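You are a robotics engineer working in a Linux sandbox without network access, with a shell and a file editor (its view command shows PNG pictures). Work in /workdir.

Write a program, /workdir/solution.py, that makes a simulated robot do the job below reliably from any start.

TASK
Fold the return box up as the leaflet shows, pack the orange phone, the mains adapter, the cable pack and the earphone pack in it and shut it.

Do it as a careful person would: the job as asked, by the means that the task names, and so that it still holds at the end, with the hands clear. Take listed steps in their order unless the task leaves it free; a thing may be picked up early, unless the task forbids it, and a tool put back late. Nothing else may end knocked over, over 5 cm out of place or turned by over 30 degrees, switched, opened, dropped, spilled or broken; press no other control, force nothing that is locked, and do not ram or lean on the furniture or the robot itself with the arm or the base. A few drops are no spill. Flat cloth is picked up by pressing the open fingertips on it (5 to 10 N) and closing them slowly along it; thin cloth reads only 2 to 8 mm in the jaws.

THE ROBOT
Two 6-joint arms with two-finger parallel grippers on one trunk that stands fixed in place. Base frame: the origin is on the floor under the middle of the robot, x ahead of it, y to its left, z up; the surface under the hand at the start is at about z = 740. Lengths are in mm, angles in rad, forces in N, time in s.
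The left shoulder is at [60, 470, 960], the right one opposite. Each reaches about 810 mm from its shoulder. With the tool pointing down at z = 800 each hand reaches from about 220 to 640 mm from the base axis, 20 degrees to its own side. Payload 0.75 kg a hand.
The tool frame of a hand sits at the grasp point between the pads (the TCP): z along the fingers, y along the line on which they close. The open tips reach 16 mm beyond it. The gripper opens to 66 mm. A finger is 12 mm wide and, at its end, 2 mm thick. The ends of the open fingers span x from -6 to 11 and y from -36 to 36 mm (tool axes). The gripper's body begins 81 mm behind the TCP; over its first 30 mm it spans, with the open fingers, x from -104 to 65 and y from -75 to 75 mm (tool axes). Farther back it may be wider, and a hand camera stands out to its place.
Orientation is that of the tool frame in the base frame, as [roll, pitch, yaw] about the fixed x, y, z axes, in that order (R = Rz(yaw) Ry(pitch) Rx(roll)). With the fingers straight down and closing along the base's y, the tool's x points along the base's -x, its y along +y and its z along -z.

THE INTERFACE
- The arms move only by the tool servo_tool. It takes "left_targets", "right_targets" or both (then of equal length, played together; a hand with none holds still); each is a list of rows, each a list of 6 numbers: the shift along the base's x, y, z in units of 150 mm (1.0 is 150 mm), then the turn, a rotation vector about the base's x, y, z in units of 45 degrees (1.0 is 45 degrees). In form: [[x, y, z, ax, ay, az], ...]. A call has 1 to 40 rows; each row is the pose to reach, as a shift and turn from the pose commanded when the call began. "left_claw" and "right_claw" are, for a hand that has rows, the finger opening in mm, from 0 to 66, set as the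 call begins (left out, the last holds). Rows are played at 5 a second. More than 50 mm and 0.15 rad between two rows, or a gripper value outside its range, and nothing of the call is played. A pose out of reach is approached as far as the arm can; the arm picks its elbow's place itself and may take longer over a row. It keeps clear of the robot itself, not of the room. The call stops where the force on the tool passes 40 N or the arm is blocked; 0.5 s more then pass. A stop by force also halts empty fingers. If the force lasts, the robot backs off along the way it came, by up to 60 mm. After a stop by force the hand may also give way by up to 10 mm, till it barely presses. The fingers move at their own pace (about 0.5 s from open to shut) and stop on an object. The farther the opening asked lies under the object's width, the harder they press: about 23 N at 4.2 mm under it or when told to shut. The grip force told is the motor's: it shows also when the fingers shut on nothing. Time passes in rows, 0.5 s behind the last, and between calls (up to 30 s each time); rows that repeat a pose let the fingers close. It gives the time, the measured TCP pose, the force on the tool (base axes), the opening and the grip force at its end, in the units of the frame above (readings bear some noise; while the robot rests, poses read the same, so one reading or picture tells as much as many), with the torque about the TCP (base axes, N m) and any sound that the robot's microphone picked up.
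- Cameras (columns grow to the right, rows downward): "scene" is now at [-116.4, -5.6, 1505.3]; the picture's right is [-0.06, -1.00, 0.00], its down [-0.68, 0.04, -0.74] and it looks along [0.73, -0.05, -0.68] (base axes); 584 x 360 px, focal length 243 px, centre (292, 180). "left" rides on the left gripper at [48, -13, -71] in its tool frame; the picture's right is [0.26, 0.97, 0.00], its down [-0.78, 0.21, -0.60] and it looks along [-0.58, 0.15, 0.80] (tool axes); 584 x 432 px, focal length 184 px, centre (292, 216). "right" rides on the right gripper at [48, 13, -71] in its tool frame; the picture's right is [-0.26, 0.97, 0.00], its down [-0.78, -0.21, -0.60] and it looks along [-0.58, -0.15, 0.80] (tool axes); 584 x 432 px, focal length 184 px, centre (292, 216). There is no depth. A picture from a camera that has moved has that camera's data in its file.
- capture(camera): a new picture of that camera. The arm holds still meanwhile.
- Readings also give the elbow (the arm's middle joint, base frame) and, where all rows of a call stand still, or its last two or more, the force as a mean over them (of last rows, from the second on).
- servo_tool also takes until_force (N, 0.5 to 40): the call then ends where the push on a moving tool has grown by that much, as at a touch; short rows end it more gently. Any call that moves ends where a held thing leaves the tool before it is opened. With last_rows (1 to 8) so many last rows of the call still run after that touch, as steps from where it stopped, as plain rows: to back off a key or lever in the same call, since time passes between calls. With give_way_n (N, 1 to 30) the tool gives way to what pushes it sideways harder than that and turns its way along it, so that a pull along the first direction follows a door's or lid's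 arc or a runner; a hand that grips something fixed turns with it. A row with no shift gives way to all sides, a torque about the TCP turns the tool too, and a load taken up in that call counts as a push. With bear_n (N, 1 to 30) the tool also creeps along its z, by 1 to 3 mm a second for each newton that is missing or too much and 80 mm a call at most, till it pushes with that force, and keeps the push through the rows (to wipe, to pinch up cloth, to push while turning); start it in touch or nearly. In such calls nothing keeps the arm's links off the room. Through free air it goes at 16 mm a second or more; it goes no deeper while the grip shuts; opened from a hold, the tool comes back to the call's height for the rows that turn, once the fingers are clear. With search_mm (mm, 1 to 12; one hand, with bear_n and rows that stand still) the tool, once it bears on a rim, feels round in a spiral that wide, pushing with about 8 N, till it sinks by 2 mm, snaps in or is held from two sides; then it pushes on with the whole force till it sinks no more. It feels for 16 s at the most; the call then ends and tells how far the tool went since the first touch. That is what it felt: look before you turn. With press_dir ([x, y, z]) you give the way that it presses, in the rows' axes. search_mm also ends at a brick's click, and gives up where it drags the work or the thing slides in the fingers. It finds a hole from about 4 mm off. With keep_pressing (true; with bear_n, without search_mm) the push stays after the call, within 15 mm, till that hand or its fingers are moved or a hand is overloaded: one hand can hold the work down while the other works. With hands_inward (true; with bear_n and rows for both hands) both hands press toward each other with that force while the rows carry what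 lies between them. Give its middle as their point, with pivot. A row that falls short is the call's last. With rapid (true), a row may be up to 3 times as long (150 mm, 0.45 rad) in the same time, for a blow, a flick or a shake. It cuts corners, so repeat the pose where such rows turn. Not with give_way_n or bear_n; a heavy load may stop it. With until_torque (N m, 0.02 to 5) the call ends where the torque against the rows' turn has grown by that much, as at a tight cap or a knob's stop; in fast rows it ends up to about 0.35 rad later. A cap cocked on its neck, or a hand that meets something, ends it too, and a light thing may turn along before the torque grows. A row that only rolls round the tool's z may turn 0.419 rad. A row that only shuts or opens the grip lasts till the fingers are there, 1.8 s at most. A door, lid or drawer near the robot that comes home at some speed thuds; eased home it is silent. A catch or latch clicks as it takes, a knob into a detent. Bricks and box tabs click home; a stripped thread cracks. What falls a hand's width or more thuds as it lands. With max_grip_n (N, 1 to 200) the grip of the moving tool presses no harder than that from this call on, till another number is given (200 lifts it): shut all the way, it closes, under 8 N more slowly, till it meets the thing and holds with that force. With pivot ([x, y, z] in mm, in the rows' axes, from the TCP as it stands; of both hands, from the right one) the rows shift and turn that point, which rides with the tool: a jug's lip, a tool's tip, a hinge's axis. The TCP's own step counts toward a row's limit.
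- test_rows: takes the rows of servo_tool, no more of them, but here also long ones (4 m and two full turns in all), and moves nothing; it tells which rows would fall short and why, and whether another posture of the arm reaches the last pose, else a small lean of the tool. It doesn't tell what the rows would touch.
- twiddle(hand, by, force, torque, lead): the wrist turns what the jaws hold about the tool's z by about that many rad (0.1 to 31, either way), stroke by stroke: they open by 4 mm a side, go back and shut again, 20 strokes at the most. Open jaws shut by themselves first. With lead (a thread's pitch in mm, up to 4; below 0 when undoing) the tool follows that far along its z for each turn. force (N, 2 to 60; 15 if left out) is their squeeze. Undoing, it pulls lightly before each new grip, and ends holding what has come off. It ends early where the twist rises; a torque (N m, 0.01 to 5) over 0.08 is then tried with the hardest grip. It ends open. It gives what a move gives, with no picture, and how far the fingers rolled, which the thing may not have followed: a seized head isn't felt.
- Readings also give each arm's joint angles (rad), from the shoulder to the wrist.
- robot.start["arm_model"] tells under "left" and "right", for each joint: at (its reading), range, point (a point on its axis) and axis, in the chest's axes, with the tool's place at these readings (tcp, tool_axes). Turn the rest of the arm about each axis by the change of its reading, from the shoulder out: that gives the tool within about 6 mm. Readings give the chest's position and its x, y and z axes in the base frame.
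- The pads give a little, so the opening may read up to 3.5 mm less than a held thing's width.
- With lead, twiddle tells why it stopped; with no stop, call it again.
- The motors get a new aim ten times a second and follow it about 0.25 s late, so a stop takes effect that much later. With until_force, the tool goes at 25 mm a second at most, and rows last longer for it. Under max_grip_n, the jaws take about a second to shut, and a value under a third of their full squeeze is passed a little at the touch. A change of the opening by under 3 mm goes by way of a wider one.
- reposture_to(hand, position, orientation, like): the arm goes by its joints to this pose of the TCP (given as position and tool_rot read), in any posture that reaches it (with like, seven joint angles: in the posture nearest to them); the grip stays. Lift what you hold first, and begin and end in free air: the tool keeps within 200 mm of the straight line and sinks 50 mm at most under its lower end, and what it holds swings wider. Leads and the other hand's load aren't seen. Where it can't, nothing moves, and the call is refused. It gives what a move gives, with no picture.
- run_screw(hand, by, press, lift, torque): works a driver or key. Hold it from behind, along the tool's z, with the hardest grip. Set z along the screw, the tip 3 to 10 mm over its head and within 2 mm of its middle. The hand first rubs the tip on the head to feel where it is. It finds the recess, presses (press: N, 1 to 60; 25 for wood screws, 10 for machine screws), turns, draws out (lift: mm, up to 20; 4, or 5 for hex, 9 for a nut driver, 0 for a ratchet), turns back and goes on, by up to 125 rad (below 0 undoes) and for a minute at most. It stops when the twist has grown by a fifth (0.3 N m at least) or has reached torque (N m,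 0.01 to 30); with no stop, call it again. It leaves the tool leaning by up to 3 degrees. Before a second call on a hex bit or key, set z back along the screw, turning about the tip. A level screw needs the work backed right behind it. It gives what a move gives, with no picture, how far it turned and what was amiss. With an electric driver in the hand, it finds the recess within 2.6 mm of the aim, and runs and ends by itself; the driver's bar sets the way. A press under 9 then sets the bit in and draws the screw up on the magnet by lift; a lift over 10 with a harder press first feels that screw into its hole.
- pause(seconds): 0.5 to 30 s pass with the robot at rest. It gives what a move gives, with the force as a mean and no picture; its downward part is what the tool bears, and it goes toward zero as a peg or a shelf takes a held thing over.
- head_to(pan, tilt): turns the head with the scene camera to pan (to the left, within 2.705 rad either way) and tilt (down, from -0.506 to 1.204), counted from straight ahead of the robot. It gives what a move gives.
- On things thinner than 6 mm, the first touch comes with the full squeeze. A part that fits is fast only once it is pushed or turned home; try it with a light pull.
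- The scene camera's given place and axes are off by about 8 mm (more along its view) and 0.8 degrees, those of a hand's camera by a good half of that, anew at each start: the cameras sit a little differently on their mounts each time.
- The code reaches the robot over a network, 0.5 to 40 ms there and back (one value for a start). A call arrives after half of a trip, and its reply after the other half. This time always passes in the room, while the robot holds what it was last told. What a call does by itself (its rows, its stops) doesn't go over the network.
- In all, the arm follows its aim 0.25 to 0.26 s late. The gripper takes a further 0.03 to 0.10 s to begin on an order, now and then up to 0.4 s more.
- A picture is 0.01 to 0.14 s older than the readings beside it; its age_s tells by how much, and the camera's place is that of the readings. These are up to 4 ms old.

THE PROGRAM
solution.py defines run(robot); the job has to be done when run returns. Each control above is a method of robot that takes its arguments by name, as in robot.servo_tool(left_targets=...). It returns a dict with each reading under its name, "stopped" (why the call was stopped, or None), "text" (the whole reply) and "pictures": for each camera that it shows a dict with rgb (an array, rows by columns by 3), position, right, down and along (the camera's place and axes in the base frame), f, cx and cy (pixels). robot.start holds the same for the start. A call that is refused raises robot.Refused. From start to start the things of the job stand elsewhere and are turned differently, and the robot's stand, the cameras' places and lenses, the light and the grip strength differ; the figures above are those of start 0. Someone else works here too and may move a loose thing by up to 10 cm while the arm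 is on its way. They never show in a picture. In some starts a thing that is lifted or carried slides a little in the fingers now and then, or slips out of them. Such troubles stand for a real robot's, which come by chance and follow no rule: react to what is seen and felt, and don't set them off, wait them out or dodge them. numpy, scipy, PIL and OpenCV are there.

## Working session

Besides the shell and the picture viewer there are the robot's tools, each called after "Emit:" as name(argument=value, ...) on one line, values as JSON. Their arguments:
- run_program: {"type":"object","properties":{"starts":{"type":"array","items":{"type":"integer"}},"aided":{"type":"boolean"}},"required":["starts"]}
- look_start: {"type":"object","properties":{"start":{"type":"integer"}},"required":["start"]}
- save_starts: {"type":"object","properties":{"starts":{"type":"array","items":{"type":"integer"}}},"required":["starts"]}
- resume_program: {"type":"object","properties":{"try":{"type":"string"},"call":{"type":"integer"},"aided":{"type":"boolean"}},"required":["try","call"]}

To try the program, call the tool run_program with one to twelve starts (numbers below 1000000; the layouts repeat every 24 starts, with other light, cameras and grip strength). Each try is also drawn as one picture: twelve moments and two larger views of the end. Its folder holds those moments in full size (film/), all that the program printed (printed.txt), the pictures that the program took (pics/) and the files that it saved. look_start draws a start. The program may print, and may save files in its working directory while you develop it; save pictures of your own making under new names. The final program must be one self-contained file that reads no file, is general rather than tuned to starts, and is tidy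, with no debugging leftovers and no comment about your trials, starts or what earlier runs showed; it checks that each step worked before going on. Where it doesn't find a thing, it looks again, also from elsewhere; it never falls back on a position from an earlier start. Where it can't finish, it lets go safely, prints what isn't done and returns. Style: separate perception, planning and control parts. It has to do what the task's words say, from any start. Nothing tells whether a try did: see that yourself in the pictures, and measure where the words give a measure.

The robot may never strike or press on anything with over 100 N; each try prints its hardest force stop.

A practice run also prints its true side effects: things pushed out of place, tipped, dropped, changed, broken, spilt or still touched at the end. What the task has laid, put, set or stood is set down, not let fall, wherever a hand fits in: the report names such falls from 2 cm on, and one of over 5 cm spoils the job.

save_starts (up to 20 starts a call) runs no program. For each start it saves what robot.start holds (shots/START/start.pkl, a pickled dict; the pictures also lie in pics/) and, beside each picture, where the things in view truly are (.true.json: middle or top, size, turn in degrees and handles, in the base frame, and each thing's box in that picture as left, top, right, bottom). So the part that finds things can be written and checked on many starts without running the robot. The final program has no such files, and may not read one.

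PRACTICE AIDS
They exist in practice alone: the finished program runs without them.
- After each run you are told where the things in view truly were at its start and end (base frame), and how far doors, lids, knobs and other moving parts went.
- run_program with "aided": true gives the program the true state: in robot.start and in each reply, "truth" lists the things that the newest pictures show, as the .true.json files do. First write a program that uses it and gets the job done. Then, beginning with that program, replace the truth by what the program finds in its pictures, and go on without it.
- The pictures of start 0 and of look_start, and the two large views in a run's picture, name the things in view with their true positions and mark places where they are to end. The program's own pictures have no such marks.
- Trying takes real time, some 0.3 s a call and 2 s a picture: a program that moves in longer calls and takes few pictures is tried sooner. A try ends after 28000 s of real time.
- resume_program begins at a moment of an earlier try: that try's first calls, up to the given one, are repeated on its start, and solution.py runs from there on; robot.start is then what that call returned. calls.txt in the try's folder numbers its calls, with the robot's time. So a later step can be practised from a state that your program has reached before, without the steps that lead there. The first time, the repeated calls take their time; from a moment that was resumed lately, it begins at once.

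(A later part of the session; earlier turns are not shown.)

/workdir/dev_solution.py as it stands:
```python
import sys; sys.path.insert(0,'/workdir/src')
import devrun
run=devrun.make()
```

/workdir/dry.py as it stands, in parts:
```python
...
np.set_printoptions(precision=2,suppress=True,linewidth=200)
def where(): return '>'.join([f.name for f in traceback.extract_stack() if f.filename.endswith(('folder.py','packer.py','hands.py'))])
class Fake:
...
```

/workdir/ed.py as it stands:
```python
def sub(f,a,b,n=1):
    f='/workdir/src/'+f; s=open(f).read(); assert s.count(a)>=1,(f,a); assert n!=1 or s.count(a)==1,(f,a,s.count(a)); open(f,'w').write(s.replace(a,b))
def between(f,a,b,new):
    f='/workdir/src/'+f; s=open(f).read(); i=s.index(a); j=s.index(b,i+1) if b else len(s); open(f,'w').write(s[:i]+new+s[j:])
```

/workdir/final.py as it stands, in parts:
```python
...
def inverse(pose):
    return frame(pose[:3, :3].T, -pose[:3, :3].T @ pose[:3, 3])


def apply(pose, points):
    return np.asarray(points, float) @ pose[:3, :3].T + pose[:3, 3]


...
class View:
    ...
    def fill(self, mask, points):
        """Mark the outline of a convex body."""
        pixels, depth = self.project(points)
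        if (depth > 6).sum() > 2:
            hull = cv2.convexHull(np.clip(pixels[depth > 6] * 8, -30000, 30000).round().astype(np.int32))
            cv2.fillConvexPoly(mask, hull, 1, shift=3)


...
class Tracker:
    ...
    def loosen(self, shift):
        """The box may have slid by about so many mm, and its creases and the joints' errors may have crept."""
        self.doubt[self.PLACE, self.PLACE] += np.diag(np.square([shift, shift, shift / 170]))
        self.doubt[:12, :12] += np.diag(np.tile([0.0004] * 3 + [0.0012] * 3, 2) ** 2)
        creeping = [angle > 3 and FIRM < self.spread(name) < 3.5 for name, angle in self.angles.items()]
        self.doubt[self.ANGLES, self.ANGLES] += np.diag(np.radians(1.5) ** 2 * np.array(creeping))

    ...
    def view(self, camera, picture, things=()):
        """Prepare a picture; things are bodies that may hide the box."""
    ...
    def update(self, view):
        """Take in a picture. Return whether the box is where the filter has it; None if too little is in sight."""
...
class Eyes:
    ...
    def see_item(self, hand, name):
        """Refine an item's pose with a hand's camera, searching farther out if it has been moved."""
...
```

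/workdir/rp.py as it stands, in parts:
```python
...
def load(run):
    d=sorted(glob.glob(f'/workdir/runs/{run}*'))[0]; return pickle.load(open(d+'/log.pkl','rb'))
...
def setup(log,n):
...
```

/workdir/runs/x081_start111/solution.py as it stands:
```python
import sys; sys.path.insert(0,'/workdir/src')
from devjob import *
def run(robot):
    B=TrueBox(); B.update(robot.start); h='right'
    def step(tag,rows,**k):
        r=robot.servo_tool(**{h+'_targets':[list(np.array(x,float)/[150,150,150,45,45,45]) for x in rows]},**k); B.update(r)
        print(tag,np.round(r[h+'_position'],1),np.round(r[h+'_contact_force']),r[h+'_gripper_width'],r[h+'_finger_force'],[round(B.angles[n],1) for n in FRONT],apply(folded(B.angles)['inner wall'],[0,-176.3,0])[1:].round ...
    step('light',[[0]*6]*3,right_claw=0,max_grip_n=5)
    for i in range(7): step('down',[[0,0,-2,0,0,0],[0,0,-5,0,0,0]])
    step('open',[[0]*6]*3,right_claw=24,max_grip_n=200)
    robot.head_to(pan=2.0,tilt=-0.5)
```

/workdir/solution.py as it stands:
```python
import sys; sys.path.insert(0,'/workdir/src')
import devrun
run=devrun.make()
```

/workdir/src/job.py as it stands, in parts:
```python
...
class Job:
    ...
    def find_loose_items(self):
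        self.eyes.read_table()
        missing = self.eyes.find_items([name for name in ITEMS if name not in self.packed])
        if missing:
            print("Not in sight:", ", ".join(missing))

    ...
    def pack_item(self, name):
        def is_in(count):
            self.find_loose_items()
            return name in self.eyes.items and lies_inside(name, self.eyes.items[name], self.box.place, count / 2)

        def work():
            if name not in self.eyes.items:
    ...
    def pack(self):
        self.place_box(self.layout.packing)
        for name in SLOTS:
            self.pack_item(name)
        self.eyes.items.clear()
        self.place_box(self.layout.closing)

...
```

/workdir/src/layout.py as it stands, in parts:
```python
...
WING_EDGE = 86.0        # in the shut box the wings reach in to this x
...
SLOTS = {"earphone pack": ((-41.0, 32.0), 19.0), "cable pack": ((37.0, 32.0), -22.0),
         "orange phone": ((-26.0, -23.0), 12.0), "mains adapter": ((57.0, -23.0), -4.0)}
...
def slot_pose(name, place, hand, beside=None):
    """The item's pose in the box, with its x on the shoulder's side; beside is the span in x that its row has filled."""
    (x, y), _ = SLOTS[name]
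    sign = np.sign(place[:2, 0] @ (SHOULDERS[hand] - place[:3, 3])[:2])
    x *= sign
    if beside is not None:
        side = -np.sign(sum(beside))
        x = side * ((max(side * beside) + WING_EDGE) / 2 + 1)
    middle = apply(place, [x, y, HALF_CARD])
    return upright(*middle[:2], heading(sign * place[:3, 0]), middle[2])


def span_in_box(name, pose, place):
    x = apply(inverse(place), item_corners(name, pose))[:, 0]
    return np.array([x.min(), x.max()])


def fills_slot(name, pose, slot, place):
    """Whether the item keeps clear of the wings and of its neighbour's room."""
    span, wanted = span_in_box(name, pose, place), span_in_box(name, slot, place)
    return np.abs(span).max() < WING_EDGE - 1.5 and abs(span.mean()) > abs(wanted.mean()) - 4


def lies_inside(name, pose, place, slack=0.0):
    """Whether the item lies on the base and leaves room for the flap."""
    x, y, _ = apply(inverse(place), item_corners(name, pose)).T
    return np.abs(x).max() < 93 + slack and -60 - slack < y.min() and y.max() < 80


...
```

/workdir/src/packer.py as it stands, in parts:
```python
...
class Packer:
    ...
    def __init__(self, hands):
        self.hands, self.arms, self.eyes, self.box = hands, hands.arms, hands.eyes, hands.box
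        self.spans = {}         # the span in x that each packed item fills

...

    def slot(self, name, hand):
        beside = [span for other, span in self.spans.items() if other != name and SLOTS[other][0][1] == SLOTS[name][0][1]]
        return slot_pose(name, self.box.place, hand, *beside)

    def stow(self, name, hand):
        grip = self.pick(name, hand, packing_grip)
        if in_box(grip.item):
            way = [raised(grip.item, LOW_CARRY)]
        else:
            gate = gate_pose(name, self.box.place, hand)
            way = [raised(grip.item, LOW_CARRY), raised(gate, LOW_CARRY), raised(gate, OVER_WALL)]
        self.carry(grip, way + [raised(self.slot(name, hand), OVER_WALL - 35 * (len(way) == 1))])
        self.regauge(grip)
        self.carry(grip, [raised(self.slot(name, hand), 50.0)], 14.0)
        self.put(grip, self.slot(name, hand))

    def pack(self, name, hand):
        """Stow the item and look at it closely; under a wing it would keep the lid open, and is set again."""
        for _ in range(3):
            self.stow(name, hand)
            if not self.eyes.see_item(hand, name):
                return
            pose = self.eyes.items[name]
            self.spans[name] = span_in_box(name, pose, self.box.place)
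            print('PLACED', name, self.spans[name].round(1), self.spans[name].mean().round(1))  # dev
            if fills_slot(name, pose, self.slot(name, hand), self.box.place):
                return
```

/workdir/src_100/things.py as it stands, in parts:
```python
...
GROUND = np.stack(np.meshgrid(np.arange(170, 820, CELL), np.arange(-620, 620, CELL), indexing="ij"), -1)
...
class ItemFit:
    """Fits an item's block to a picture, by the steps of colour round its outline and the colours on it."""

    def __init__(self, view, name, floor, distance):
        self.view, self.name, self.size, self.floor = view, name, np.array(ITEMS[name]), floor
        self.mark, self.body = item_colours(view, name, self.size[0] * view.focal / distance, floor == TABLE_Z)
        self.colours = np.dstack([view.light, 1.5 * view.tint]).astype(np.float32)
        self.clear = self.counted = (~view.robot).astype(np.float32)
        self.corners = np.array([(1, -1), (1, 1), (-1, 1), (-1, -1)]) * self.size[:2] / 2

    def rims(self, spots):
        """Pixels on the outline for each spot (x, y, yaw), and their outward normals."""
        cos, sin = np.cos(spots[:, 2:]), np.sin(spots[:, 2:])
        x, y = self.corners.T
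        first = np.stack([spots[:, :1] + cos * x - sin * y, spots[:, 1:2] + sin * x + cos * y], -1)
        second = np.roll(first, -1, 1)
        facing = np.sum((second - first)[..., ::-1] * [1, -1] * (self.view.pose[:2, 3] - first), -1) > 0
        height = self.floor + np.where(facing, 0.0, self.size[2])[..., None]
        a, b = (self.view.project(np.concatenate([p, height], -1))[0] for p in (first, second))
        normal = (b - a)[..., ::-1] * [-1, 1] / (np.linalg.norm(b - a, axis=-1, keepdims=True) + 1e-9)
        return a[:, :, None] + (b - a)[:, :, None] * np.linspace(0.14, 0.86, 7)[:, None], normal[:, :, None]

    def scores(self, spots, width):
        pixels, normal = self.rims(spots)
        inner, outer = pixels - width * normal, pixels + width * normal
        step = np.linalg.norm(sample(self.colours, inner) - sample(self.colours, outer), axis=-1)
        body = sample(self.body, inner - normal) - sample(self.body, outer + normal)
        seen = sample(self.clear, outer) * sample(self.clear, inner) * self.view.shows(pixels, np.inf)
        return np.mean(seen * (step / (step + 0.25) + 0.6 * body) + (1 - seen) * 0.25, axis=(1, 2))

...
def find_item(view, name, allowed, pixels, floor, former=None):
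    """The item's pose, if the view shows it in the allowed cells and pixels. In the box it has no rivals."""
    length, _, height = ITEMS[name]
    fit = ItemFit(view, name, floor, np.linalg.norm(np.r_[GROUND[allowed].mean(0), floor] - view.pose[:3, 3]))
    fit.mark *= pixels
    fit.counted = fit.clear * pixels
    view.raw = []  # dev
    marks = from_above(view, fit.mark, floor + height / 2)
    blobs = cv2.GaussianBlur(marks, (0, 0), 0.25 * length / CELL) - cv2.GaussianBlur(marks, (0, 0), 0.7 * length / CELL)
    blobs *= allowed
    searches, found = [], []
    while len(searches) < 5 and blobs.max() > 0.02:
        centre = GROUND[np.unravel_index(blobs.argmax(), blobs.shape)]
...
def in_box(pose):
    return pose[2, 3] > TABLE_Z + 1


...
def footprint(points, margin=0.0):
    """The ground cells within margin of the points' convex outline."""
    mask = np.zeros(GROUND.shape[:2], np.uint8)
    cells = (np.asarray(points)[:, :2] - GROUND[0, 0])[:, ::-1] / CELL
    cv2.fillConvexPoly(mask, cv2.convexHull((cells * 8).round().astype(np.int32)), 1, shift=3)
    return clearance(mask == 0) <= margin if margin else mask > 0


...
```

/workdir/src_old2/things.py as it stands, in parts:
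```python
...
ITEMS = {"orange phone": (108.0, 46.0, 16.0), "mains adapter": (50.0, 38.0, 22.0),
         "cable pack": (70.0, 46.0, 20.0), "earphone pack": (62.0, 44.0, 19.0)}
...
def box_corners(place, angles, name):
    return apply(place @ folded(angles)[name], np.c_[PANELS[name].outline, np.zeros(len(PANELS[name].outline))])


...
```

```bash
cd /workdir && python - <<'E'
from ed import *
sub('things.py','''    """Fits an item's block to a picture, by the steps of colour round its outline and the colours on it."""

    def __init__(self, view, name, floor, distance):
        self.view, self.name, self.size, self.floor = view, name, np.array(ITEMS[name]), floor
''','''    """Fits an item's block to a picture, by the steps of colour round its outline and the colours on it.

    Where its foot is lost in shade, the rim of its top counts most.
    """

    def __init__(self, view, name, floor, distance, shaded=False):
        self.view, self.name, self.size, self.floor, self.shaded = view, name, np.array(ITEMS[name]), floor, shaded
''')
sub('things.py','''    def rims(self, spots):
        """Pixels on the outline for each spot (x, y, yaw), and their outward normals."""''','''    def rims(self, spots, near_height):
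        """Pixels on the rim for each spot (x, y, yaw), and their outward normals."""''')
sub('things.py','np.where(facing, 0.0, self.size[2])','np.where(facing, near_height, self.size[2])')
sub('things.py','''    def scores(self, spots, width):
        pixels, normal = self.rims(spots)
        inner,''','''    def scores(self, spots, width):
        outline = self.contrast(*self.rims(spots, 0.0), width, 0.6)
        return 0.4 * outline + self.contrast(*self.rims(spots, self.size[2]), width, 0.0) if self.shaded else outline

    def contrast(self, pixels, normal, width, colour_weight):
        inner,''')
sub('things.py','+ 0.6 * body)','+ colour_weight * body)')
sub('things.py','''    fit = ItemFit(view, name, floor, np.linalg.norm(np.r_[GROUND[allowed].mean(0), floor] - view.pose[:3, 3]))
''','''    distance = np.linalg.norm(np.r_[GROUND[allowed].mean(0), floor] - view.pose[:3, 3])
    fit = ItemFit(view, name, floor, distance, floor > TABLE_Z and view.camera in HANDS)
''')
between('layout.py','def fills_slot','def lies_inside','''def fills_slot(name, pose, slot, place):
    """Whether the item keeps clear of the wings and of its neighbour's room."""
    span, wanted = span_in_box(name, pose, place), span_in_box(name, slot, place)
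    clear = np.abs(span).max() < WING_EDGE - 0.5 and abs(span.mean()) > abs(wanted.mean()) - 5
    return clear and lies_inside(name, pose, place)


''')
between('packer.py','    def pack(self, name, hand):',None,'''    def pack(self, name, hand):
        """Stow the item and look at it closely; under a wing it would keep the lid open, and is set again."""
        for again in (True, True, False):
            self.stow(name, hand)
            if not self.eyes.see_item(hand, name) or not in_box(self.eyes.items[name]):
                return
            pose = self.eyes.items[name]
            print('PLACED', name, span_in_box(name, pose, self.box.place).round(1), span_in_box(name, pose, self.box.place).mean().round(1))  # dev
            if not again or fills_slot(name, pose, self.slot(name, hand), self.box.place):
                self.spans[name] = span_in_box(name, pose, self.box.place)
                return
''')
between('packer.py','    def slot(self','    def stow','''    def slot(self, name, hand):
        beside = [span for other, span in self.spans.items() if SLOTS[other][0][1] == SLOTS[name][0][1]]
        return slot_pose(name, self.box.place, hand, *beside)

''')
sub('packer.py','# the span in x that each packed item fills','# for each item that was seen to lie in its slot, the span in x that it fills')
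sub('job.py','''        def is_in(count):
            self.find_loose_items()
''','''        def is_in(count):
            if name in self.packer.spans:
                return True
            self.find_loose_items()
''')
sub('layout.py','''    """The item's pose in the box, with its x on the shoulder's side; beside is the span in x that its row has filled."""''','''    """The item's pose in the box, with its x on the shoulder's side; beside is the span that its neighbour fills."""''')
E
cat > t21.py <<'E'
from rp import *
from layout import *
log=load('102_start306')
for lk in log[2]:
    if not (lk['where'].endswith('pack') or lk['where'].endswith('pick') and lk['n']>660): continue
    e,v,_=setup(log,lk['n']); b=e.box; b.loosen(lk['shift']); b.update(v); T=lk['true']
    name=list(e.items)[0]
    name=max((n for n in SLOTS if np.abs(apply(inverse(T.place),T.items[n]['centre']))[:2].max()<90),key=list(SLOTS).index)
    base=box_corners(b.place,{},'base'); ins=np.zeros(v.light.shape,np.uint8); v.fill(ins,np.vstack([base,base+30*UP]))
    P=find_item(v,name,footprint(base)&(np.linalg.norm(GROUND-e.items[name][:2,3],axis=2)<35),ins>0,TABLE_Z+3,e.items[name])
    print(lk['n'],name,None if P is None else (apply(inverse(b.place),P[:3,3])-apply(inverse(T.place),T.items[name]['centre']))[:2].round(1),v.note)
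E
python t21.py; rm -f from.txt; timeout 500 python dry.py 1 2>&1 | tail -3
```

```text
595 earphone pack [-1.3  1.1] [1.34, 1.34]
614 cable pack [-0.6  0.7] [1.41, 1.41]
632 orange phone [ 0.1 -0.1] [1.26, 1.26]
665 mains adapter [-1.   0.2] [1.24, 1.24]
667 mains adapter [-1.   0.3] [1.23, 1.23]
669 mains adapter [-1.1  0.3] [1.2, 1.2]
680 mains adapter [-1.3 -0.1] [1.23, 1.23]
685 mains adapter [-1.1  0.2] [1.24, 1.24]
687 mains adapter [-1.5  0.4] [1.22, 1.22]
698 mains adapter [-0.9 -0.1] [1.2, 1.2]
700 mains adapter [-0.8  0.2] [1.22, 1.22]
702 mains adapter [-1.   0.3] [1.19, 1.19]
713 mains adapter [-1.   0.3] [1.18, 1.18]
715 mains adapter [-1.1  0.8] [1.23, 1.23]
717 mains adapter [-1.   0.7] [1.19, 1.19]
728 mains adapter [ 0.1 -0.3] [1.18, 1.18]
733 mains adapter [-0.2  0.3] [1.22, 1.22]
735 mains adapter [-0.8  0.7] [1.24, 1.24]
746 mains adapter [-1.1  0.6] [1.21, 1.21]
748 mains adapter [-1.   0.8] [1.23, 1.23]
750 mains adapter [-1.2  1. ] [1.2, 1.2]
761 mains adapter [-0.4  0.1] [1.2, 1.2]
     gap raise_back>work>play 23.56
     gap raise_back>play 23.56
     gap shut>tuck_flap>go 0.98
```

```bash
cd /workdir && rm -f from.txt && cp dev_solution.py solution.py && cat s.sh
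```

```text
#!/bin/bash
# s.sh RUN: anomalies of all starts of a run
for d in /workdir/runs/$1*; do echo "#### $(basename $d) $(grep '^edge' $d/out.txt)"; python3 - $d/out.txt <<'P'
import sys,re
L=open(sys.argv[1]).read().split('\n'); last=None; out=[]
for l in L:
    if l.startswith('- '):
        t=l.split(' @')[0]
        if t==last: out.append('again '+l[2:])
        last=t
    elif '!!' in l or 'FAIL' in l or 'OOR' in l or 'Error' in l or 'Unfinished' in l or 'NOT FOUND' in l and ' s NOT' not in l or ('STOP' in l and ('left the tool' not in l or 'carry' in l)) or ('slid' in l and abs(float(l.split()[-1]))>8):
        out.append(re.sub(r' the commanded pose is now the|\(the reading.*?the stop\);|Trouble while trying to ','',l.strip())[:150])
    elif l.startswith('END') or l.startswith('== fold_ears') or l.startswith('== crease_lid'): out.append(l.replace('?','')[:170])
prev=None
for o in out[:int(__import__('os').environ.get('N',22))]+out[int(__import__('os').environ.get('N',22)):][-3:]:
    if o!=prev: print(' ',o)
    prev=o
P
done
```

Emit:
run_program(starts=[309,154,318,319,320,321,322,323,324,325], aided=true)

```text
start 309: the program ran to its end; ended at 1142 s after 764 calls; force stops 0; side effects: none; picture: runs/103_start309/film.png
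truly, at the start (base frame, mm): return box middle [417.0, 4.0, 741.0], turned 179.0 degrees; orange phone middle [276.0, 238.0, 748.0], turned 0.0 degrees; return box inside top [417.0, 2.0, 743.0], turned 179.0 degrees; mains adapter middle [376.0, 264.0, 751.0], turned 45.0 degrees; cable pack middle [525.0, -358.0, 750.0], turned -6.0 degrees; earphone pack middle [333.0, -378.0, 749.0], turned 145.0 degrees; return box inner wall middle [420.0, 158.0, 741.0], turned to -0.0 degrees (shut 90.0, open 0.0); return box wall top middle [419.0, 131.0, 741.0], turned to -0.0 degrees (shut 90.0, open 0.0); return box front wall middle [419.0, 103.0, 741.0], turned to -0.0 degrees (shut 90.0, open 0.0); return box right front ear middle [295.0, 106.0, 741.0], turned to -0.0 degrees (shut 90.0, open 0.0); return box right lid wing middle [300.0, -189.0, 741.0], turned to 0.0 degrees (shut 90.0, open 0.0); return box lid flap middle [412.0, -277.0, 741.0], turned to 0.0 degrees (shut 90.0, open 0.0); return box lid middle [413.0, -188.0, 741.0], turned to 0.0 degrees (shut 90.0, open 0.0); return box left front ear middle [542.0, 102.0, 741.0], turned to -0.0 degrees (shut 90.0, open 0.0); return box right side middle [293.0, 6.0, 741.0], turned to 0.0 degrees (shut 90.0, open 0.0); return box back wall middle [415.0, -95.0, 741.0], turned to -0.0 degrees (shut 90.0, open 0.0)
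truly, at the end (base frame, mm): return box middle [374.0, 5.0, 741.0], turned -179.0 degrees; return box wall top middle [373.0, 76.0, 791.0], turned to 83.6 degrees (shut 90.0, open 0.0); return box front wall middle [372.0, 80.0, 766.0], turned to 89.4 degrees (shut 90.0, open 0.0); return box back wall middle [376.0, -69.0, 766.0], turned to 88.7 degrees (shut 90.0, open 0.0); return box inner wall middle [373.0, 73.0, 767.0], turned to 95.5 degrees (shut 90.0, open 0.0)
truly, parts that move: return box inner wall turns from 90 (shut) to 0 (open) degrees: -0 at the start, -0 to 103.9 on the way, 95.5 at the end; return box wall top turns from 90 (shut) to 0 (open) degrees: -0 at the start, -0 to 97.1 on the way, 83.6 at the end; return box front wall turns from 90 (shut) to 0 (open) degrees: -0 at the start, -0 to 91.1 on the way, 89.4 at the end; return box right front ear turns from 90 (shut) to 0 (open) degrees: -0 at the start, -27.7 to 148.9 on the way, 89.6 at the end; return box right lid wing turns from 90 (shut) to 0 (open) degrees: 0 at the start, 0 to 172 on the way, 99.9 at the end; return box lid flap turns from 90 (shut) to 0 (open) degrees: 0 at the start, 0 to 120.6 on the way, 87.6 at the end; return box lid turns from 90 (shut) to 0 (open) degrees: 0 at the start, -0.8 to 92.3 on the way, 92.3 at the end; return box left front ear turns from 90 (shut) to 0 (open) degrees: -0 at the start, -24.1 to 148.6 on the way, 89.6 at the end

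start 154: the program ran to its end; ended at 1245 s after 806 calls; force stops 0; side effects: none; picture: runs/103_start154/film.png
truly, at the start (base frame, mm): return box middle [421.0, -56.0, 741.0], turned 148.0 degrees; orange phone middle [400.0, 316.0, 748.0], turned -131.0 degrees; return box inside top [421.0, -57.0, 743.0], turned 148.0 degrees; mains adapter middle [358.0, 210.0, 751.0], turned 126.0 degrees; cable pack middle [611.0, -362.0, 750.0], turned 70.0 degrees; earphone pack middle [437.0, -399.0, 749.0], turned 167.0 degrees; return box right front ear middle [370.0, 95.0, 741.0], turned to -0.0 degrees (shut 90.0, open 0.0); return box right side middle [317.0, 10.0, 741.0], turned to 0.0 degrees (shut 90.0, open 0.0); return box lid middle [319.0, -218.0, 741.0], turned to -0.0 degrees (shut 90.0, open 0.0); return box back wall middle [369.0, -139.0, 741.0], turned to -0.0 degrees (shut 90.0, open 0.0); return box left lid wing middle [413.0, -281.0, 741.0], turned to 0.0 degrees (shut 90.0, open 0.0); return box front wall middle [474.0, 28.0, 741.0], turned to -0.0 degrees (shut 90.0, open 0.0); return box wall top middle [489.0, 52.0, 741.0], turned to -0.0 degrees (shut 90.0, open 0.0); return box inner wall middle [504.0, 75.0, 741.0], turned to -0.0 degrees (shut 90.0, open 0.0); return box left back ear middle [473.0, -205.0, 741.0], turned to 0.0 degrees (shut 90.0, open 0.0); return box lid flap middle [271.0, -293.0, 741.0], turned to 0.0 degrees (shut 90.0, open 0.0)
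truly, at the end (base frame, mm): return box middle [378.0, 6.0, 741.0], turned -178.0 degrees; return box wall top middle [375.0, 77.0, 791.0], turned to 84.3 degrees (shut 90.0, open 0.0); return box back wall middle [382.0, -70.0, 766.0], turned to 87.5 degrees (shut 90.0, open 0.0); return box front wall middle [375.0, 80.0, 766.0], turned to 89.4 degrees (shut 90.0, open 0.0); return box inner wall middle [376.0, 73.0, 767.0], turned to 94.9 degrees (shut 90.0, open 0.0); return box lid flap middle [376.0, 68.0, 770.0], turned to 86.9 degrees (shut 90.0, open 0.0)
truly, parts that move: return box right front ear turns from 90 (shut) to 0 (open) degrees: -0 at the start, -22.5 to 146.6 on the way, 89.6 at the end; return box right side turns from 90 (shut) to 0 (open) degrees: 0 at the start, 0 to 144.3 on the way, 89.3 at the end; return box lid turns from 90 (shut) to 0 (open) degrees: -0 at the start, -0.6 to 92.8 on the way, 92.8 at the end; return box back wall turns from 90 (shut) to 0 (open) degrees: -0 at the start, -1.2 to 90.5 on the way, 87.5 at the end; return box left lid wing turns from 90 (shut) to 0 (open) degrees: 0 at the start, 0 to 172 on the way, 100 at the end; return box front wall turns from 90 (shut) to 0 (open) degrees: -0 at the start, -0.1 to 92.9 on the way, 89.4 at the end; return box wall top turns from 90 (shut) to 0 (open) degrees: -0 at the start, -0 to 97.2 on the way, 84.3 at the end; return box inner wall turns from 90 (shut) to 0 (open) degrees: -0 at the start, -0 to 101.5 on the way, 94.9 at the end

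start 318: the program ran to its end; ended at 1155 s after 737 calls; force stops 0; side effects: none; picture: runs/103_start318/film.png
truly, at the start (base frame, mm): return box middle [398.0, -26.0, 741.0], turned 178.0 degrees; orange phone middle [581.0, 311.0, 748.0], turned 4.0 degrees; return box inside top [398.0, -28.0, 743.0], turned 178.0 degrees; mains adapter middle [299.0, 193.0, 751.0], turned 176.0 degrees; cable pack middle [422.0, -422.0, 750.0], turned 96.0 degrees; earphone pack middle [637.0, -383.0, 749.0], turned -23.0 degrees; return box front wall middle [401.0, 73.0, 741.0], turned to -0.0 degrees (shut 90.0, open 0.0); return box right front ear middle [278.0, 78.0, 741.0], turned to -0.0 degrees (shut 90.0, open 0.0); return box wall top middle [402.0, 101.0, 741.0], turned to -0.0 degrees (shut 90.0, open 0.0); return box inner wall middle [403.0, 128.0, 741.0], turned to -0.0 degrees (shut 90.0, open 0.0); return box right side middle [275.0, -22.0, 741.0], turned to 0.0 degrees (shut 90.0, open 0.0); return box left front ear middle [525.0, 70.0, 741.0], turned to -0.0 degrees (shut 90.0, open 0.0); return box right back ear middle [272.0, -120.0, 741.0], turned to 0.0 degrees (shut 90.0, open 0.0); return box back wall middle [395.0, -125.0, 741.0], turned to -0.0 degrees (shut 90.0, open 0.0); return box left side middle [522.0, -30.0, 741.0], turned to 0.0 degrees (shut 90.0, open 0.0); return box lid flap middle [390.0, -307.0, 741.0], turned to 0.0 degrees (shut 90.0, open 0.0)
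truly, at the end (base frame, mm): return box middle [372.0, 15.0, 741.0], turned -179.0 degrees; return box wall top middle [371.0, 86.0, 791.0], turned to 83.2 degrees (shut 90.0, open 0.0); return box front wall middle [371.0, 89.0, 766.0], turned to 89.4 degrees (shut 90.0, open 0.0); return box inner wall middle [371.0, 82.0, 767.0], turned to 95.9 degrees (shut 90.0, open 0.0); return box lid flap middle [371.0, 78.0, 769.0], turned to 86.7 degrees (shut 90.0, open 0.0); return box back wall middle [374.0, -60.0, 766.0], turned to 87.5 degrees (shut 90.0, open 0.0)
truly, parts that move: return box front wall turns from 90 (shut) to 0 (open) degrees: -0 at the start, -0.1 to 90.8 on the way, 89.4 at the end; return box right front ear turns from 90 (shut) to 0 (open) degrees: -0 at the start, -26.9 to 149.7 on the way, 89.6 at the end; return box wall top turns from 90 (shut) to 0 (open) degrees: -0 at the start, -0 to 97.5 on the way, 83.2 at the end; return box inner wall turns from 90 (shut) to 0 (open) degrees: -0 at the start, -0 to 104.8 on the way, 95.9 at the end; return box right side turns from 90 (shut) to 0 (open) degrees: 0 at the start, 0 to 146 on the way, 89.4 at the end; return box left front ear turns from 90 (shut) to 0 (open) degrees: -0 at the start, -28.1 to 152.5 on the way, 89.6 at the end; return box right back ear turns from 90 (shut) to 0 (open) degrees: 0 at the start, -26.9 to 155.6 on the way, 89.4 at the end; return box back wall turns from 90 (shut) to 0 (open) degrees: -0 at the start, -0.6 to 90.5 on the way, 87.5 at the end

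start 319: the program ran to its end; ended at 1135 s after 728 calls; force stops 0; side effects: none; picture: runs/103_start319/film.png
truly, at the start (base frame, mm): return box middle [410.0, -88.0, 741.0], turned -159.0 degrees; orange phone middle [437.0, 151.0, 748.0], turned 80.0 degrees; return box inside top [411.0, -89.0, 743.0], turned -159.0 degrees; mains adapter middle [333.0, 254.0, 751.0], turned -54.0 degrees; cable pack middle [516.0, -447.0, 750.0], turned 45.0 degrees; earphone pack middle [283.0, -414.0, 749.0], turned 114.0 degrees; return box inner wall middle [356.0, 56.0, 741.0], turned to -0.0 degrees (shut 90.0, open 0.0); return box wall top middle [365.0, 31.0, 741.0], turned to -0.0 degrees (shut 90.0, open 0.0); return box front wall middle [375.0, 5.0, 741.0], turned to -0.0 degrees (shut 90.0, open 0.0); return box lid flap middle [510.0, -351.0, 741.0], turned to 0.0 degrees (shut 90.0, open 0.0); return box right lid wing middle [374.0, -311.0, 741.0], turned to 0.0 degrees (shut 90.0, open 0.0); return box lid middle [479.0, -268.0, 741.0], turned to 0.0 degrees (shut 90.0, open 0.0); return box right front ear middle [259.0, -38.0, 741.0], turned to -0.0 degrees (shut 90.0, open 0.0); return box left front ear middle [490.0, 49.0, 741.0], turned to -0.0 degrees (shut 90.0, open 0.0); return box right back ear middle [330.0, -223.0, 741.0], turned to 0.0 degrees (shut 90.0, open 0.0); return box back wall middle [445.0, -180.0, 741.0], turned to -0.0 degrees (shut 90.0, open 0.0)
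truly, at the end (base frame, mm): return box middle [381.0, 0.0, 741.0], turned -178.0 degrees; return box wall top middle [378.0, 71.0, 791.0], turned to 82.1 degrees (shut 90.0, open 0.0); return box front wall middle [378.0, 75.0, 766.0], turned to 89.5 degrees (shut 90.0, open 0.0); return box back wall middle [383.0, -75.0, 766.0], turned to 87.4 degrees (shut 90.0, open 0.0); return box lid flap middle [378.0, 63.0, 771.0], turned to 87.3 degrees (shut 90.0, open 0.0)
truly, parts that move: return box inner wall turns from 90 (shut) to 0 (open) degrees: -0 at the start, -0 to 108.8 on the way, 97 at the end; return box wall top turns from 90 (shut) to 0 (open) degrees: -0 at the start, -0 to 97.2 on the way, 82.1 at the end; return box front wall turns from 90 (shut) to 0 (open) degrees: -0 at the start, -0.1 to 90.9 on the way, 89.5 at the end; return box lid flap turns from 90 (shut) to 0 (open) degrees: 0 at the start, 0 to 126.3 on the way, 87.3 at the end; return box right lid wing turns from 90 (shut) to 0 (open) degrees: 0 at the start, 0 to 172 on the way, 100.2 at the end; return box lid turns from 90 (shut) to 0 (open) degrees: 0 at the start, -0.6 to 92.3 on the way, 92.3 at the end; return box right front ear turns from 90 (shut) to 0 (open) degrees: -0 at the start, -31.7 to 147.9 on the way, 89.6 at the end; return box left front ear turns from 90 (shut) to 0 (open) degrees: -0 at the start, -27.9 to 150.9 on the way, 89.6 at the end

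start 320: the program ran to its end; ended at 1139 s after 726 calls; force stops 1, the hardest at 40 N; side effects: none; picture: runs/103_start320/film.png
truly, at the start (base frame, mm): return box middle [416.0, -26.0, 741.0], turned 156.0 degrees; orange phone middle [483.0, 309.0, 748.0], turned 153.0 degrees; return box inside top [416.0, -28.0, 743.0], turned 156.0 degrees; mains adapter middle [345.0, 265.0, 751.0], turned -108.0 degrees; cable pack middle [506.0, -360.0, 750.0], turned -95.0 degrees; earphone pack middle [560.0, -199.0, 749.0], turned 89.0 degrees; return box back wall middle [377.0, -117.0, 741.0], turned to -0.0 degrees (shut 90.0, open 0.0); return box lid middle [339.0, -202.0, 741.0], turned to -0.0 degrees (shut 90.0, open 0.0); return box left lid wing middle [441.0, -250.0, 741.0], turned to 0.0 degrees (shut 90.0, open 0.0); return box left back ear middle [490.0, -166.0, 741.0], turned to 0.0 degrees (shut 90.0, open 0.0); return box lid flap middle [303.0, -284.0, 741.0], turned to 0.0 degrees (shut 90.0, open 0.0); return box right lid wing middle [234.0, -159.0, 741.0], turned to 0.0 degrees (shut 90.0, open 0.0); return box right back ear middle [264.0, -66.0, 741.0], turned to 0.0 degrees (shut 90.0, open 0.0); return box left side middle [530.0, -76.0, 741.0], turned to 0.0 degrees (shut 90.0, open 0.0); return box right front ear middle [344.0, 115.0, 741.0], turned to -0.0 degrees (shut 90.0, open 0.0); return box right side middle [303.0, 24.0, 741.0], turned to 0.0 degrees (shut 90.0, open 0.0)
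truly, at the end (base frame, mm): return box middle [387.0, 5.0, 741.0], turned -180.0 degrees; return box wall top middle [386.0, 76.0, 791.0], turned to 82.6 degrees (shut 90.0, open 0.0); return box front wall middle [386.0, 79.0, 766.0], turned to 89.5 degrees (shut 90.0, open 0.0); return box back wall middle [387.0, -70.0, 766.0], turned to 87.5 degrees (shut 90.0, open 0.0); return box inner wall middle [386.0, 72.0, 767.0], turned to 96.5 degrees (shut 90.0, open 0.0); return box lid flap middle [386.0, 67.0, 770.0], turned to 86.9 degrees (shut 90.0, open 0.0)
truly, parts that move: return box back wall turns from 90 (shut) to 0 (open) degrees: -0 at the start, -1.6 to 90.5 on the way, 87.5 at the end; return box lid turns from 90 (shut) to 0 (open) degrees: -0 at the start, -0.5 to 92.8 on the way, 92.8 at the end; return box left lid wing turns from 90 (shut) to 0 (open) degrees: 0 at the start, 0 to 171.4 on the way, 99 at the end; return box left back ear turns from 90 (shut) to 0 (open) degrees: 0 at the start, -22.9 to 157.4 on the way, 89.4 at the end; return box lid flap turns from 90 (shut) to 0 (open) degrees: 0 at the start, 0 to 120.1 on the way, 86.9 at the end; return box right lid wing turns from 90 (shut) to 0 (open) degrees: 0 at the start, 0 to 172 on the way, 99.9 at the end; return box right back ear turns from 90 (shut) to 0 (open) degrees: 0 at the start, -37.5 to 154.4 on the way, 89.4 at the end; return box left side turns from 90 (shut) to 0 (open) degrees: 0 at the start, 0 to 144.6 on the way, 89.5 at the end

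start 321: the program ran to its end; ended at 1366 s after 917 calls; force stops 0; side effects: none; picture: runs/103_start321/film.png
truly, at the start (base frame, mm): return box middle [463.0, -104.0, 741.0], turned 2.0 degrees; orange phone middle [497.0, 301.0, 748.0], turned 38.0 degrees; return box inside top [463.0, -103.0, 743.0], turned 2.0 degrees; mains adapter middle [315.0, 342.0, 751.0], turned 132.0 degrees; cable pack middle [650.0, -376.0, 750.0], turned 33.0 degrees; earphone pack middle [321.0, -376.0, 749.0], turned -45.0 degrees; return box left lid wing middle [343.0, 87.0, 741.0], turned to 0.0 degrees (shut 90.0, open 0.0); return box left back ear middle [336.0, -11.0, 741.0], turned to 0.0 degrees (shut 90.0, open 0.0); return box lid middle [456.0, 88.0, 741.0], turned to 0.0 degrees (shut 90.0, open 0.0); return box back wall middle [460.0, -6.0, 741.0], turned to -0.0 degrees (shut 90.0, open 0.0); return box lid flap middle [453.0, 177.0, 741.0], turned to 0.0 degrees (shut 90.0, open 0.0); return box left side middle [340.0, -109.0, 741.0], turned to 0.0 degrees (shut 90.0, open 0.0); return box left front ear middle [343.0, -209.0, 741.0], turned to -0.0 degrees (shut 90.0, open 0.0); return box right lid wing middle [569.0, 95.0, 741.0], turned to 0.0 degrees (shut 90.0, open 0.0); return box front wall middle [467.0, -203.0, 741.0], turned to -0.0 degrees (shut 90.0, open 0.0); return box right back ear middle [583.0, -2.0, 741.0], turned to 0.0 degrees (shut 90.0, open 0.0)
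truly, at the end (base frame, mm): return box middle [371.0, -8.0, 741.0], turned -1.0 degrees; orange phone middle [399.0, -24.0, 751.0], turned 88.0 degrees; return box inside top [372.0, -6.0, 743.0], turned -1.0 degrees; mains adapter middle [313.0, -27.0, 754.0], turned 89.0 degrees; cable pack middle [413.0, 36.0, 753.0], turned 175.0 degrees; earphone pack middle [333.0, 36.0, 752.0], turned 178.0 degrees; return box wall top middle [370.0, -79.0, 791.0], turned to 79.7 degrees (shut 90.0, open 0.0); return box front wall middle [370.0, -82.0, 766.0], turned to 89.5 degrees (shut 90.0, open 0.0); return box left front ear middle [300.0, -77.0, 766.0], turned to 89.6 degrees (shut 90.0, open 0.0); return box inner wall middle [370.0, -75.0, 768.0], turned to 99.4 degrees (shut 90.0, open 0.0); return box back wall middle [373.0, 68.0, 766.0], turned to 87.5 degrees (shut 90.0, open 0.0); return box left back ear middle [301.0, 65.0, 766.0], turned to 89.4 degrees (shut 90.0, open 0.0); return box right back ear middle [444.0, 62.0, 766.0], turned to 89.4 degrees (shut 90.0, open 0.0)
truly, parts that move: return box left lid wing turns from 90 (shut) to 0 (open) degrees: 0 at the start, 0 to 172 on the way, 100.3 at the end; return box left back ear turns from 90 (shut) to 0 (open) degrees: 0 at the start, -26.7 to 154.3 on the way, 89.4 at the end; return box lid turns from 90 (shut) to 0 (open) degrees: 0 at the start, -0.8 to 93.4 on the way, 93.3 at the end; return box back wall turns from 90 (shut) to 0 (open) degrees: -0 at the start, -0.6 to 90.5 on the way, 87.5 at the end; return box lid flap turns from 90 (shut) to 0 (open) degrees: 0 at the start, 0 to 123.1 on the way, 86.4 at the end; return box left side turns from 90 (shut) to 0 (open) degrees: 0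 at the start, 0 to 145.9 on the way, 89.5 at the end; return box left front ear turns from 90 (shut) to 0 (open) degrees: -0 at the start, -26.7 to 147.3 on the way, 89.6 at the end; return box right lid wing turns from 90 (shut) to 0 (open) degrees: 0 at the start, 0 to 172 on the way, 100.3 at the end

start 322: the program ran to its end; ended at 1188 s after 790 calls; force stops 0; side effects: none; picture: runs/103_start322/film.png
truly, at the start (base frame, mm): return box middle [421.0, -56.0, 741.0], turned 148.0 degrees; orange phone middle [400.0, 316.0, 748.0], turned -131.0 degrees; return box inside top [421.0, -57.0, 743.0], turned 148.0 degrees; mains adapter middle [358.0, 210.0, 751.0], turned 126.0 degrees; cable pack middle [611.0, -362.0, 750.0], turned 70.0 degrees; earphone pack middle [437.0, -399.0, 749.0], turned 167.0 degrees; return box left lid wing middle [413.0, -281.0, 741.0], turned to 0.0 degrees (shut 90.0, open 0.0); return box left back ear middle [473.0, -205.0, 741.0], turned to 0.0 degrees (shut 90.0, open 0.0); return box lid middle [319.0, -218.0, 741.0], turned to -0.0 degrees (shut 90.0, open 0.0); return box right front ear middle [370.0, 95.0, 741.0], turned to -0.0 degrees (shut 90.0, open 0.0); return box lid flap middle [271.0, -293.0, 741.0], turned to 0.0 degrees (shut 90.0, open 0.0); return box left side middle [526.0, -122.0, 741.0], turned to 0.0 degrees (shut 90.0, open 0.0); return box back wall middle [369.0, -139.0, 741.0], turned to -0.0 degrees (shut 90.0, open 0.0); return box right side middle [317.0, 10.0, 741.0], turned to 0.0 degrees (shut 90.0, open 0.0); return box front wall middle [474.0, 28.0, 741.0], turned to -0.0 degrees (shut 90.0, open 0.0); return box wall top middle [489.0, 52.0,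 741.0], turned to -0.0 degrees (shut 90.0, open 0.0)
truly, at the end (base frame, mm): return box middle [378.0, 9.0, 741.0], turned -178.0 degrees; return box wall top middle [375.0, 80.0, 791.0], turned to 82.9 degrees (shut 90.0, open 0.0); return box front wall middle [375.0, 83.0, 766.0], turned to 89.5 degrees (shut 90.0, open 0.0); return box back wall middle [381.0, -66.0, 766.0], turned to 87.5 degrees (shut 90.0, open 0.0); return box inner wall middle [375.0, 76.0, 767.0], turned to 96.2 degrees (shut 90.0, open 0.0); return box lid flap middle [376.0, 72.0, 769.0], turned to 86.8 degrees (shut 90.0, open 0.0)
truly, parts that move: return box left lid wing turns from 90 (shut) to 0 (open) degrees: 0 at the start, 0 to 172 on the way, 100 at the end; return box left back ear turns from 90 (shut) to 0 (open) degrees: 0 at the start, -23.6 to 157.3 on the way, 89.4 at the end; return box lid turns from 90 (shut) to 0 (open) degrees: -0 at the start, -0.5 to 93.1 on the way, 92.9 at the end; return box right front ear turns from 90 (shut) to 0 (open) degrees: -0 at the start, -27.9 to 147.6 on the way, 89.6 at the end; return box lid flap turns from 90 (shut) to 0 (open) degrees: 0 at the start, 0 to 123 on the way, 86.8 at the end; return box left side turns from 90 (shut) to 0 (open) degrees: 0 at the start, 0 to 144.8 on the way, 89.5 at the end; return box back wall turns from 90 (shut) to 0 (open) degrees: -0 at the start, -1.1 to 90.5 on the way, 87.5 at the end; return box right side turns from 90 (shut) to 0 (open) degrees: 0 at the start, 0 to 146.7 on the way, 89.5 at the end

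start 323: the program ran to its end; ended at 1222 s after 815 calls; force stops 0; side effects: none; picture: runs/103_start323/film.png
truly, at the start (base frame, mm): return box middle [390.0, 17.0, 741.0], turned 173.0 degrees; orange phone middle [579.0, 305.0, 748.0], turned -56.0 degrees; return box inside top [390.0, 15.0, 743.0], turned 173.0 degrees; mains adapter middle [341.0, 317.0, 751.0], turned 19.0 degrees; cable pack middle [651.0, -335.0, 750.0], turned -58.0 degrees; earphone pack middle [342.0, -376.0, 749.0], turned 55.0 degrees; return box right front ear middle [279.0, 130.0, 741.0], turned to -0.0 degrees (shut 90.0, open 0.0); return box front wall middle [401.0, 115.0, 741.0], turned to -0.0 degrees (shut 90.0, open 0.0); return box wall top middle [405.0, 142.0, 741.0], turned to -0.0 degrees (shut 90.0, open 0.0); return box inner wall middle [408.0, 170.0, 741.0], turned to -0.0 degrees (shut 90.0, open 0.0); return box right side middle [267.0, 31.0, 741.0], turned to 0.0 degrees (shut 90.0, open 0.0); return box lid middle [368.0, -174.0, 741.0], turned to -0.0 degrees (shut 90.0, open 0.0); return box right lid wing middle [255.0, -164.0, 741.0], turned to 0.0 degrees (shut 90.0, open 0.0); return box back wall middle [378.0, -82.0, 741.0], turned to -0.0 degrees (shut 90.0, open 0.0); return box right back ear middle [256.0, -67.0, 741.0], turned to 0.0 degrees (shut 90.0, open 0.0); return box left front ear middle [524.0, 102.0, 741.0], turned to -0.0 degrees (shut 90.0, open 0.0)
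truly, at the end (base frame, mm): return box middle [384.0, 4.0, 741.0], turned -179.0 degrees; return box wall top middle [383.0, 75.0, 791.0], turned to 82.7 degrees (shut 90.0, open 0.0); return box front wall middle [383.0, 78.0, 766.0], turned to 89.5 degrees (shut 90.0, open 0.0); return box inner wall middle [383.0, 71.0, 767.0], turned to 96.4 degrees (shut 90.0, open 0.0); return box lid flap middle [384.0, 67.0, 770.0], turned to 87.0 degrees (shut 90.0, open 0.0); return box back wall middle [385.0, -71.0, 766.0], turned to 87.5 degrees (shut 90.0, open 0.0)
truly, parts that move: return box right front ear turns from 90 (shut) to 0 (open) degrees: -0 at the start, -22.6 to 146.3 on the way, 89.6 at the end; return box front wall turns from 90 (shut) to 0 (open) degrees: -0 at the start, -0.1 to 92.2 on the way, 89.5 at the end; return box wall top turns from 90 (shut) to 0 (open) degrees: -0 at the start, -0 to 97.4 on the way, 82.7 at the end; return box inner wall turns from 90 (shut) to 0 (open) degrees: -0 at the start, -0 to 109.4 on the way, 96.4 at the end; return box right side turns from 90 (shut) to 0 (open) degrees: 0 at the start, 0 to 144.4 on the way, 89.3 at the end; return box lid turns from 90 (shut) to 0 (open) degrees: -0 at the start, -0.7 to 92.7 on the way, 92.7 at the end; return box right lid wing turns from 90 (shut) to 0 (open) degrees: 0 at the start, 0 to 172 on the way, 99.9 at the end; return box back wall turns from 90 (shut) to 0 (open) degrees: -0 at the start, -0.4 to 90.5 on the way, 87.5 at the end

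start 324: the program ran to its end; ended at 1095 s after 706 calls; force stops 0; side effects: none; picture: runs/103_start324/film.png
truly, at the start (base frame, mm): return box middle [412.0, 15.0, 741.0], turned 176.0 degrees; orange phone middle [540.0, 376.0, 748.0], turned 36.0 degrees; return box inside top [412.0, 14.0, 743.0], turned 176.0 degrees; mains adapter middle [314.0, 347.0, 751.0], turned -36.0 degrees; cable pack middle [347.0, -368.0, 750.0], turned 95.0 degrees; earphone pack middle [602.0, -343.0, 749.0], turned -130.0 degrees; return box right front ear middle [296.0, 124.0, 741.0], turned to -0.0 degrees (shut 90.0, open 0.0); return box front wall middle [419.0, 114.0, 741.0], turned to -0.0 degrees (shut 90.0, open 0.0); return box right side middle [288.0, 25.0, 741.0], turned to 0.0 degrees (shut 90.0, open 0.0); return box wall top middle [421.0, 142.0, 741.0], turned to -0.0 degrees (shut 90.0, open 0.0); return box inner wall middle [423.0, 169.0, 741.0], turned to -0.0 degrees (shut 90.0, open 0.0); return box right lid wing middle [284.0, -171.0, 741.0], turned to 0.0 degrees (shut 90.0, open 0.0); return box right back ear middle [281.0, -73.0, 741.0], turned to 0.0 degrees (shut 90.0, open 0.0); return box lid middle [397.0, -176.0, 741.0], turned to 0.0 degrees (shut 90.0, open 0.0); return box back wall middle [404.0, -83.0, 741.0], turned to -0.0 degrees (shut 90.0, open 0.0); return box lid flap middle [391.0, -265.0, 741.0], turned to 0.0 degrees (shut 90.0, open 0.0)
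truly, at the end (base frame, mm): return box middle [375.0, 6.0, 741.0], turned -179.0 degrees; return box wall top middle [374.0, 77.0, 791.0], turned to 83.3 degrees (shut 90.0, open 0.0); return box front wall middle [374.0, 81.0, 766.0], turned to 89.4 degrees (shut 90.0, open 0.0); return box back wall middle [376.0, -69.0, 766.0], turned to 87.4 degrees (shut 90.0, open 0.0); return box inner wall middle [374.0, 73.0, 767.0], turned to 95.8 degrees (shut 90.0, open 0.0); return box lid flap middle [374.0, 69.0, 774.0], turned to 88.2 degrees (shut 90.0, open 0.0)
truly, parts that move: return box right front ear turns from 90 (shut) to 0 (open) degrees: -0 at the start, -30.6 to 148.4 on the way, 89.6 at the end; return box front wall turns from 90 (shut) to 0 (open) degrees: -0 at the start, -0.1 to 90.8 on the way, 89.4 at the end; return box right side turns from 90 (shut) to 0 (open) degrees: 0 at the start, 0 to 147.5 on the way, 89.5 at the end; return box wall top turns from 90 (shut) to 0 (open) degrees: -0 at the start, -0 to 97.4 on the way, 83.3 at the end; return box inner wall turns from 90 (shut) to 0 (open) degrees: -0 at the start, -0 to 108.9 on the way, 95.8 at the end; return box right lid wing turns from 90 (shut) to 0 (open) degrees: 0 at the start, 0 to 172 on the way, 100.3 at the end; return box right back ear turns from 90 (shut) to 0 (open) degrees: 0 at the start, -30.5 to 154.8 on the way, 89.4 at the end; return box lid turns from 90 (shut) to 0 (open) degrees: 0 at the start, -0.6 to 92 on the way, 91.3 at the end

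start 325: the program ran to its end; ended at 1151 s after 742 calls; force stops 0; side effects: none; picture: runs/103_start325/film.png
truly, at the start (base frame, mm): return box middle [395.0, 4.0, 741.0], turned 150.0 degrees; orange phone middle [442.0, 344.0, 748.0], turned -173.0 degrees; return box inside top [394.0, 3.0, 743.0], turned 150.0 degrees; mains adapter middle [311.0, 338.0, 751.0], turned -124.0 degrees; cable pack middle [646.0, -347.0, 750.0], turned -104.0 degrees; earphone pack middle [334.0, -354.0, 749.0], turned -83.0 degrees; return box right front ear middle [339.0, 153.0, 741.0], turned to -0.0 degrees (shut 90.0, open 0.0); return box right side middle [288.0, 67.0, 741.0], turned to 0.0 degrees (shut 90.0, open 0.0); return box front wall middle [445.0, 89.0, 741.0], turned to -0.0 degrees (shut 90.0, open 0.0); return box wall top middle [459.0, 113.0, 741.0], turned to -0.0 degrees (shut 90.0, open 0.0); return box inner wall middle [473.0, 137.0, 741.0], turned to -0.0 degrees (shut 90.0, open 0.0); return box right back ear middle [239.0, -18.0, 741.0], turned to 0.0 degrees (shut 90.0, open 0.0); return box back wall middle [345.0, -81.0, 741.0], turned to -0.0 degrees (shut 90.0, open 0.0); return box lid middle [298.0, -162.0, 741.0], turned to -0.0 degrees (shut 90.0, open 0.0); return box right lid wing middle [199.0, -107.0, 741.0], turned to 0.0 degrees (shut 90.0, open 0.0); return box lid flap middle [253.0, -239.0, 741.0], turned to 0.0 degrees (shut 90.0, open 0.0)
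truly, at the end (base frame, mm): return box middle [378.0, 0.0, 741.0], turned -179.0 degrees; return box wall top middle [377.0, 71.0, 791.0], turned to 82.9 degrees (shut 90.0, open 0.0); return box front wall middle [377.0, 75.0, 766.0], turned to 89.5 degrees (shut 90.0, open 0.0); return box back wall middle [380.0, -75.0, 766.0], turned to 87.6 degrees (shut 90.0, open 0.0); return box inner wall middle [377.0, 68.0, 767.0], turned to 96.2 degrees (shut 90.0, open 0.0)
truly, parts that move: return box right front ear turns from 90 (shut) to 0 (open) degrees: -0 at the start, -27.9 to 145.6 on the way, 89.6 at the end; return box right side turns from 90 (shut) to 0 (open) degrees: 0 at the start, 0 to 146.6 on the way, 89.5 at the end; return box front wall turns from 90 (shut) to 0 (open) degrees: -0 at the start, -0.1 to 91 on the way, 89.5 at the end; return box wall top turns from 90 (shut) to 0 (open) degrees: -0 at the start, -0 to 97.7 on the way, 82.9 at the end; return box inner wall turns from 90 (shut) to 0 (open) degrees: -0 at the start, -0 to 108.7 on the way, 96.2 at the end; return box right back ear turns from 90 (shut) to 0 (open) degrees: 0 at the start, -27.9 to 153.3 on the way, 89.4 at the end; return box back wall turns from 90 (shut) to 0 (open) degrees: -0 at the start, -0.5 to 90.5 on the way, 87.6 at the end; return box lid turns from 90 (shut) to 0 (open) degrees: -0 at the start, -0.7 to 93.7 on the way, 93.7 at the end
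```

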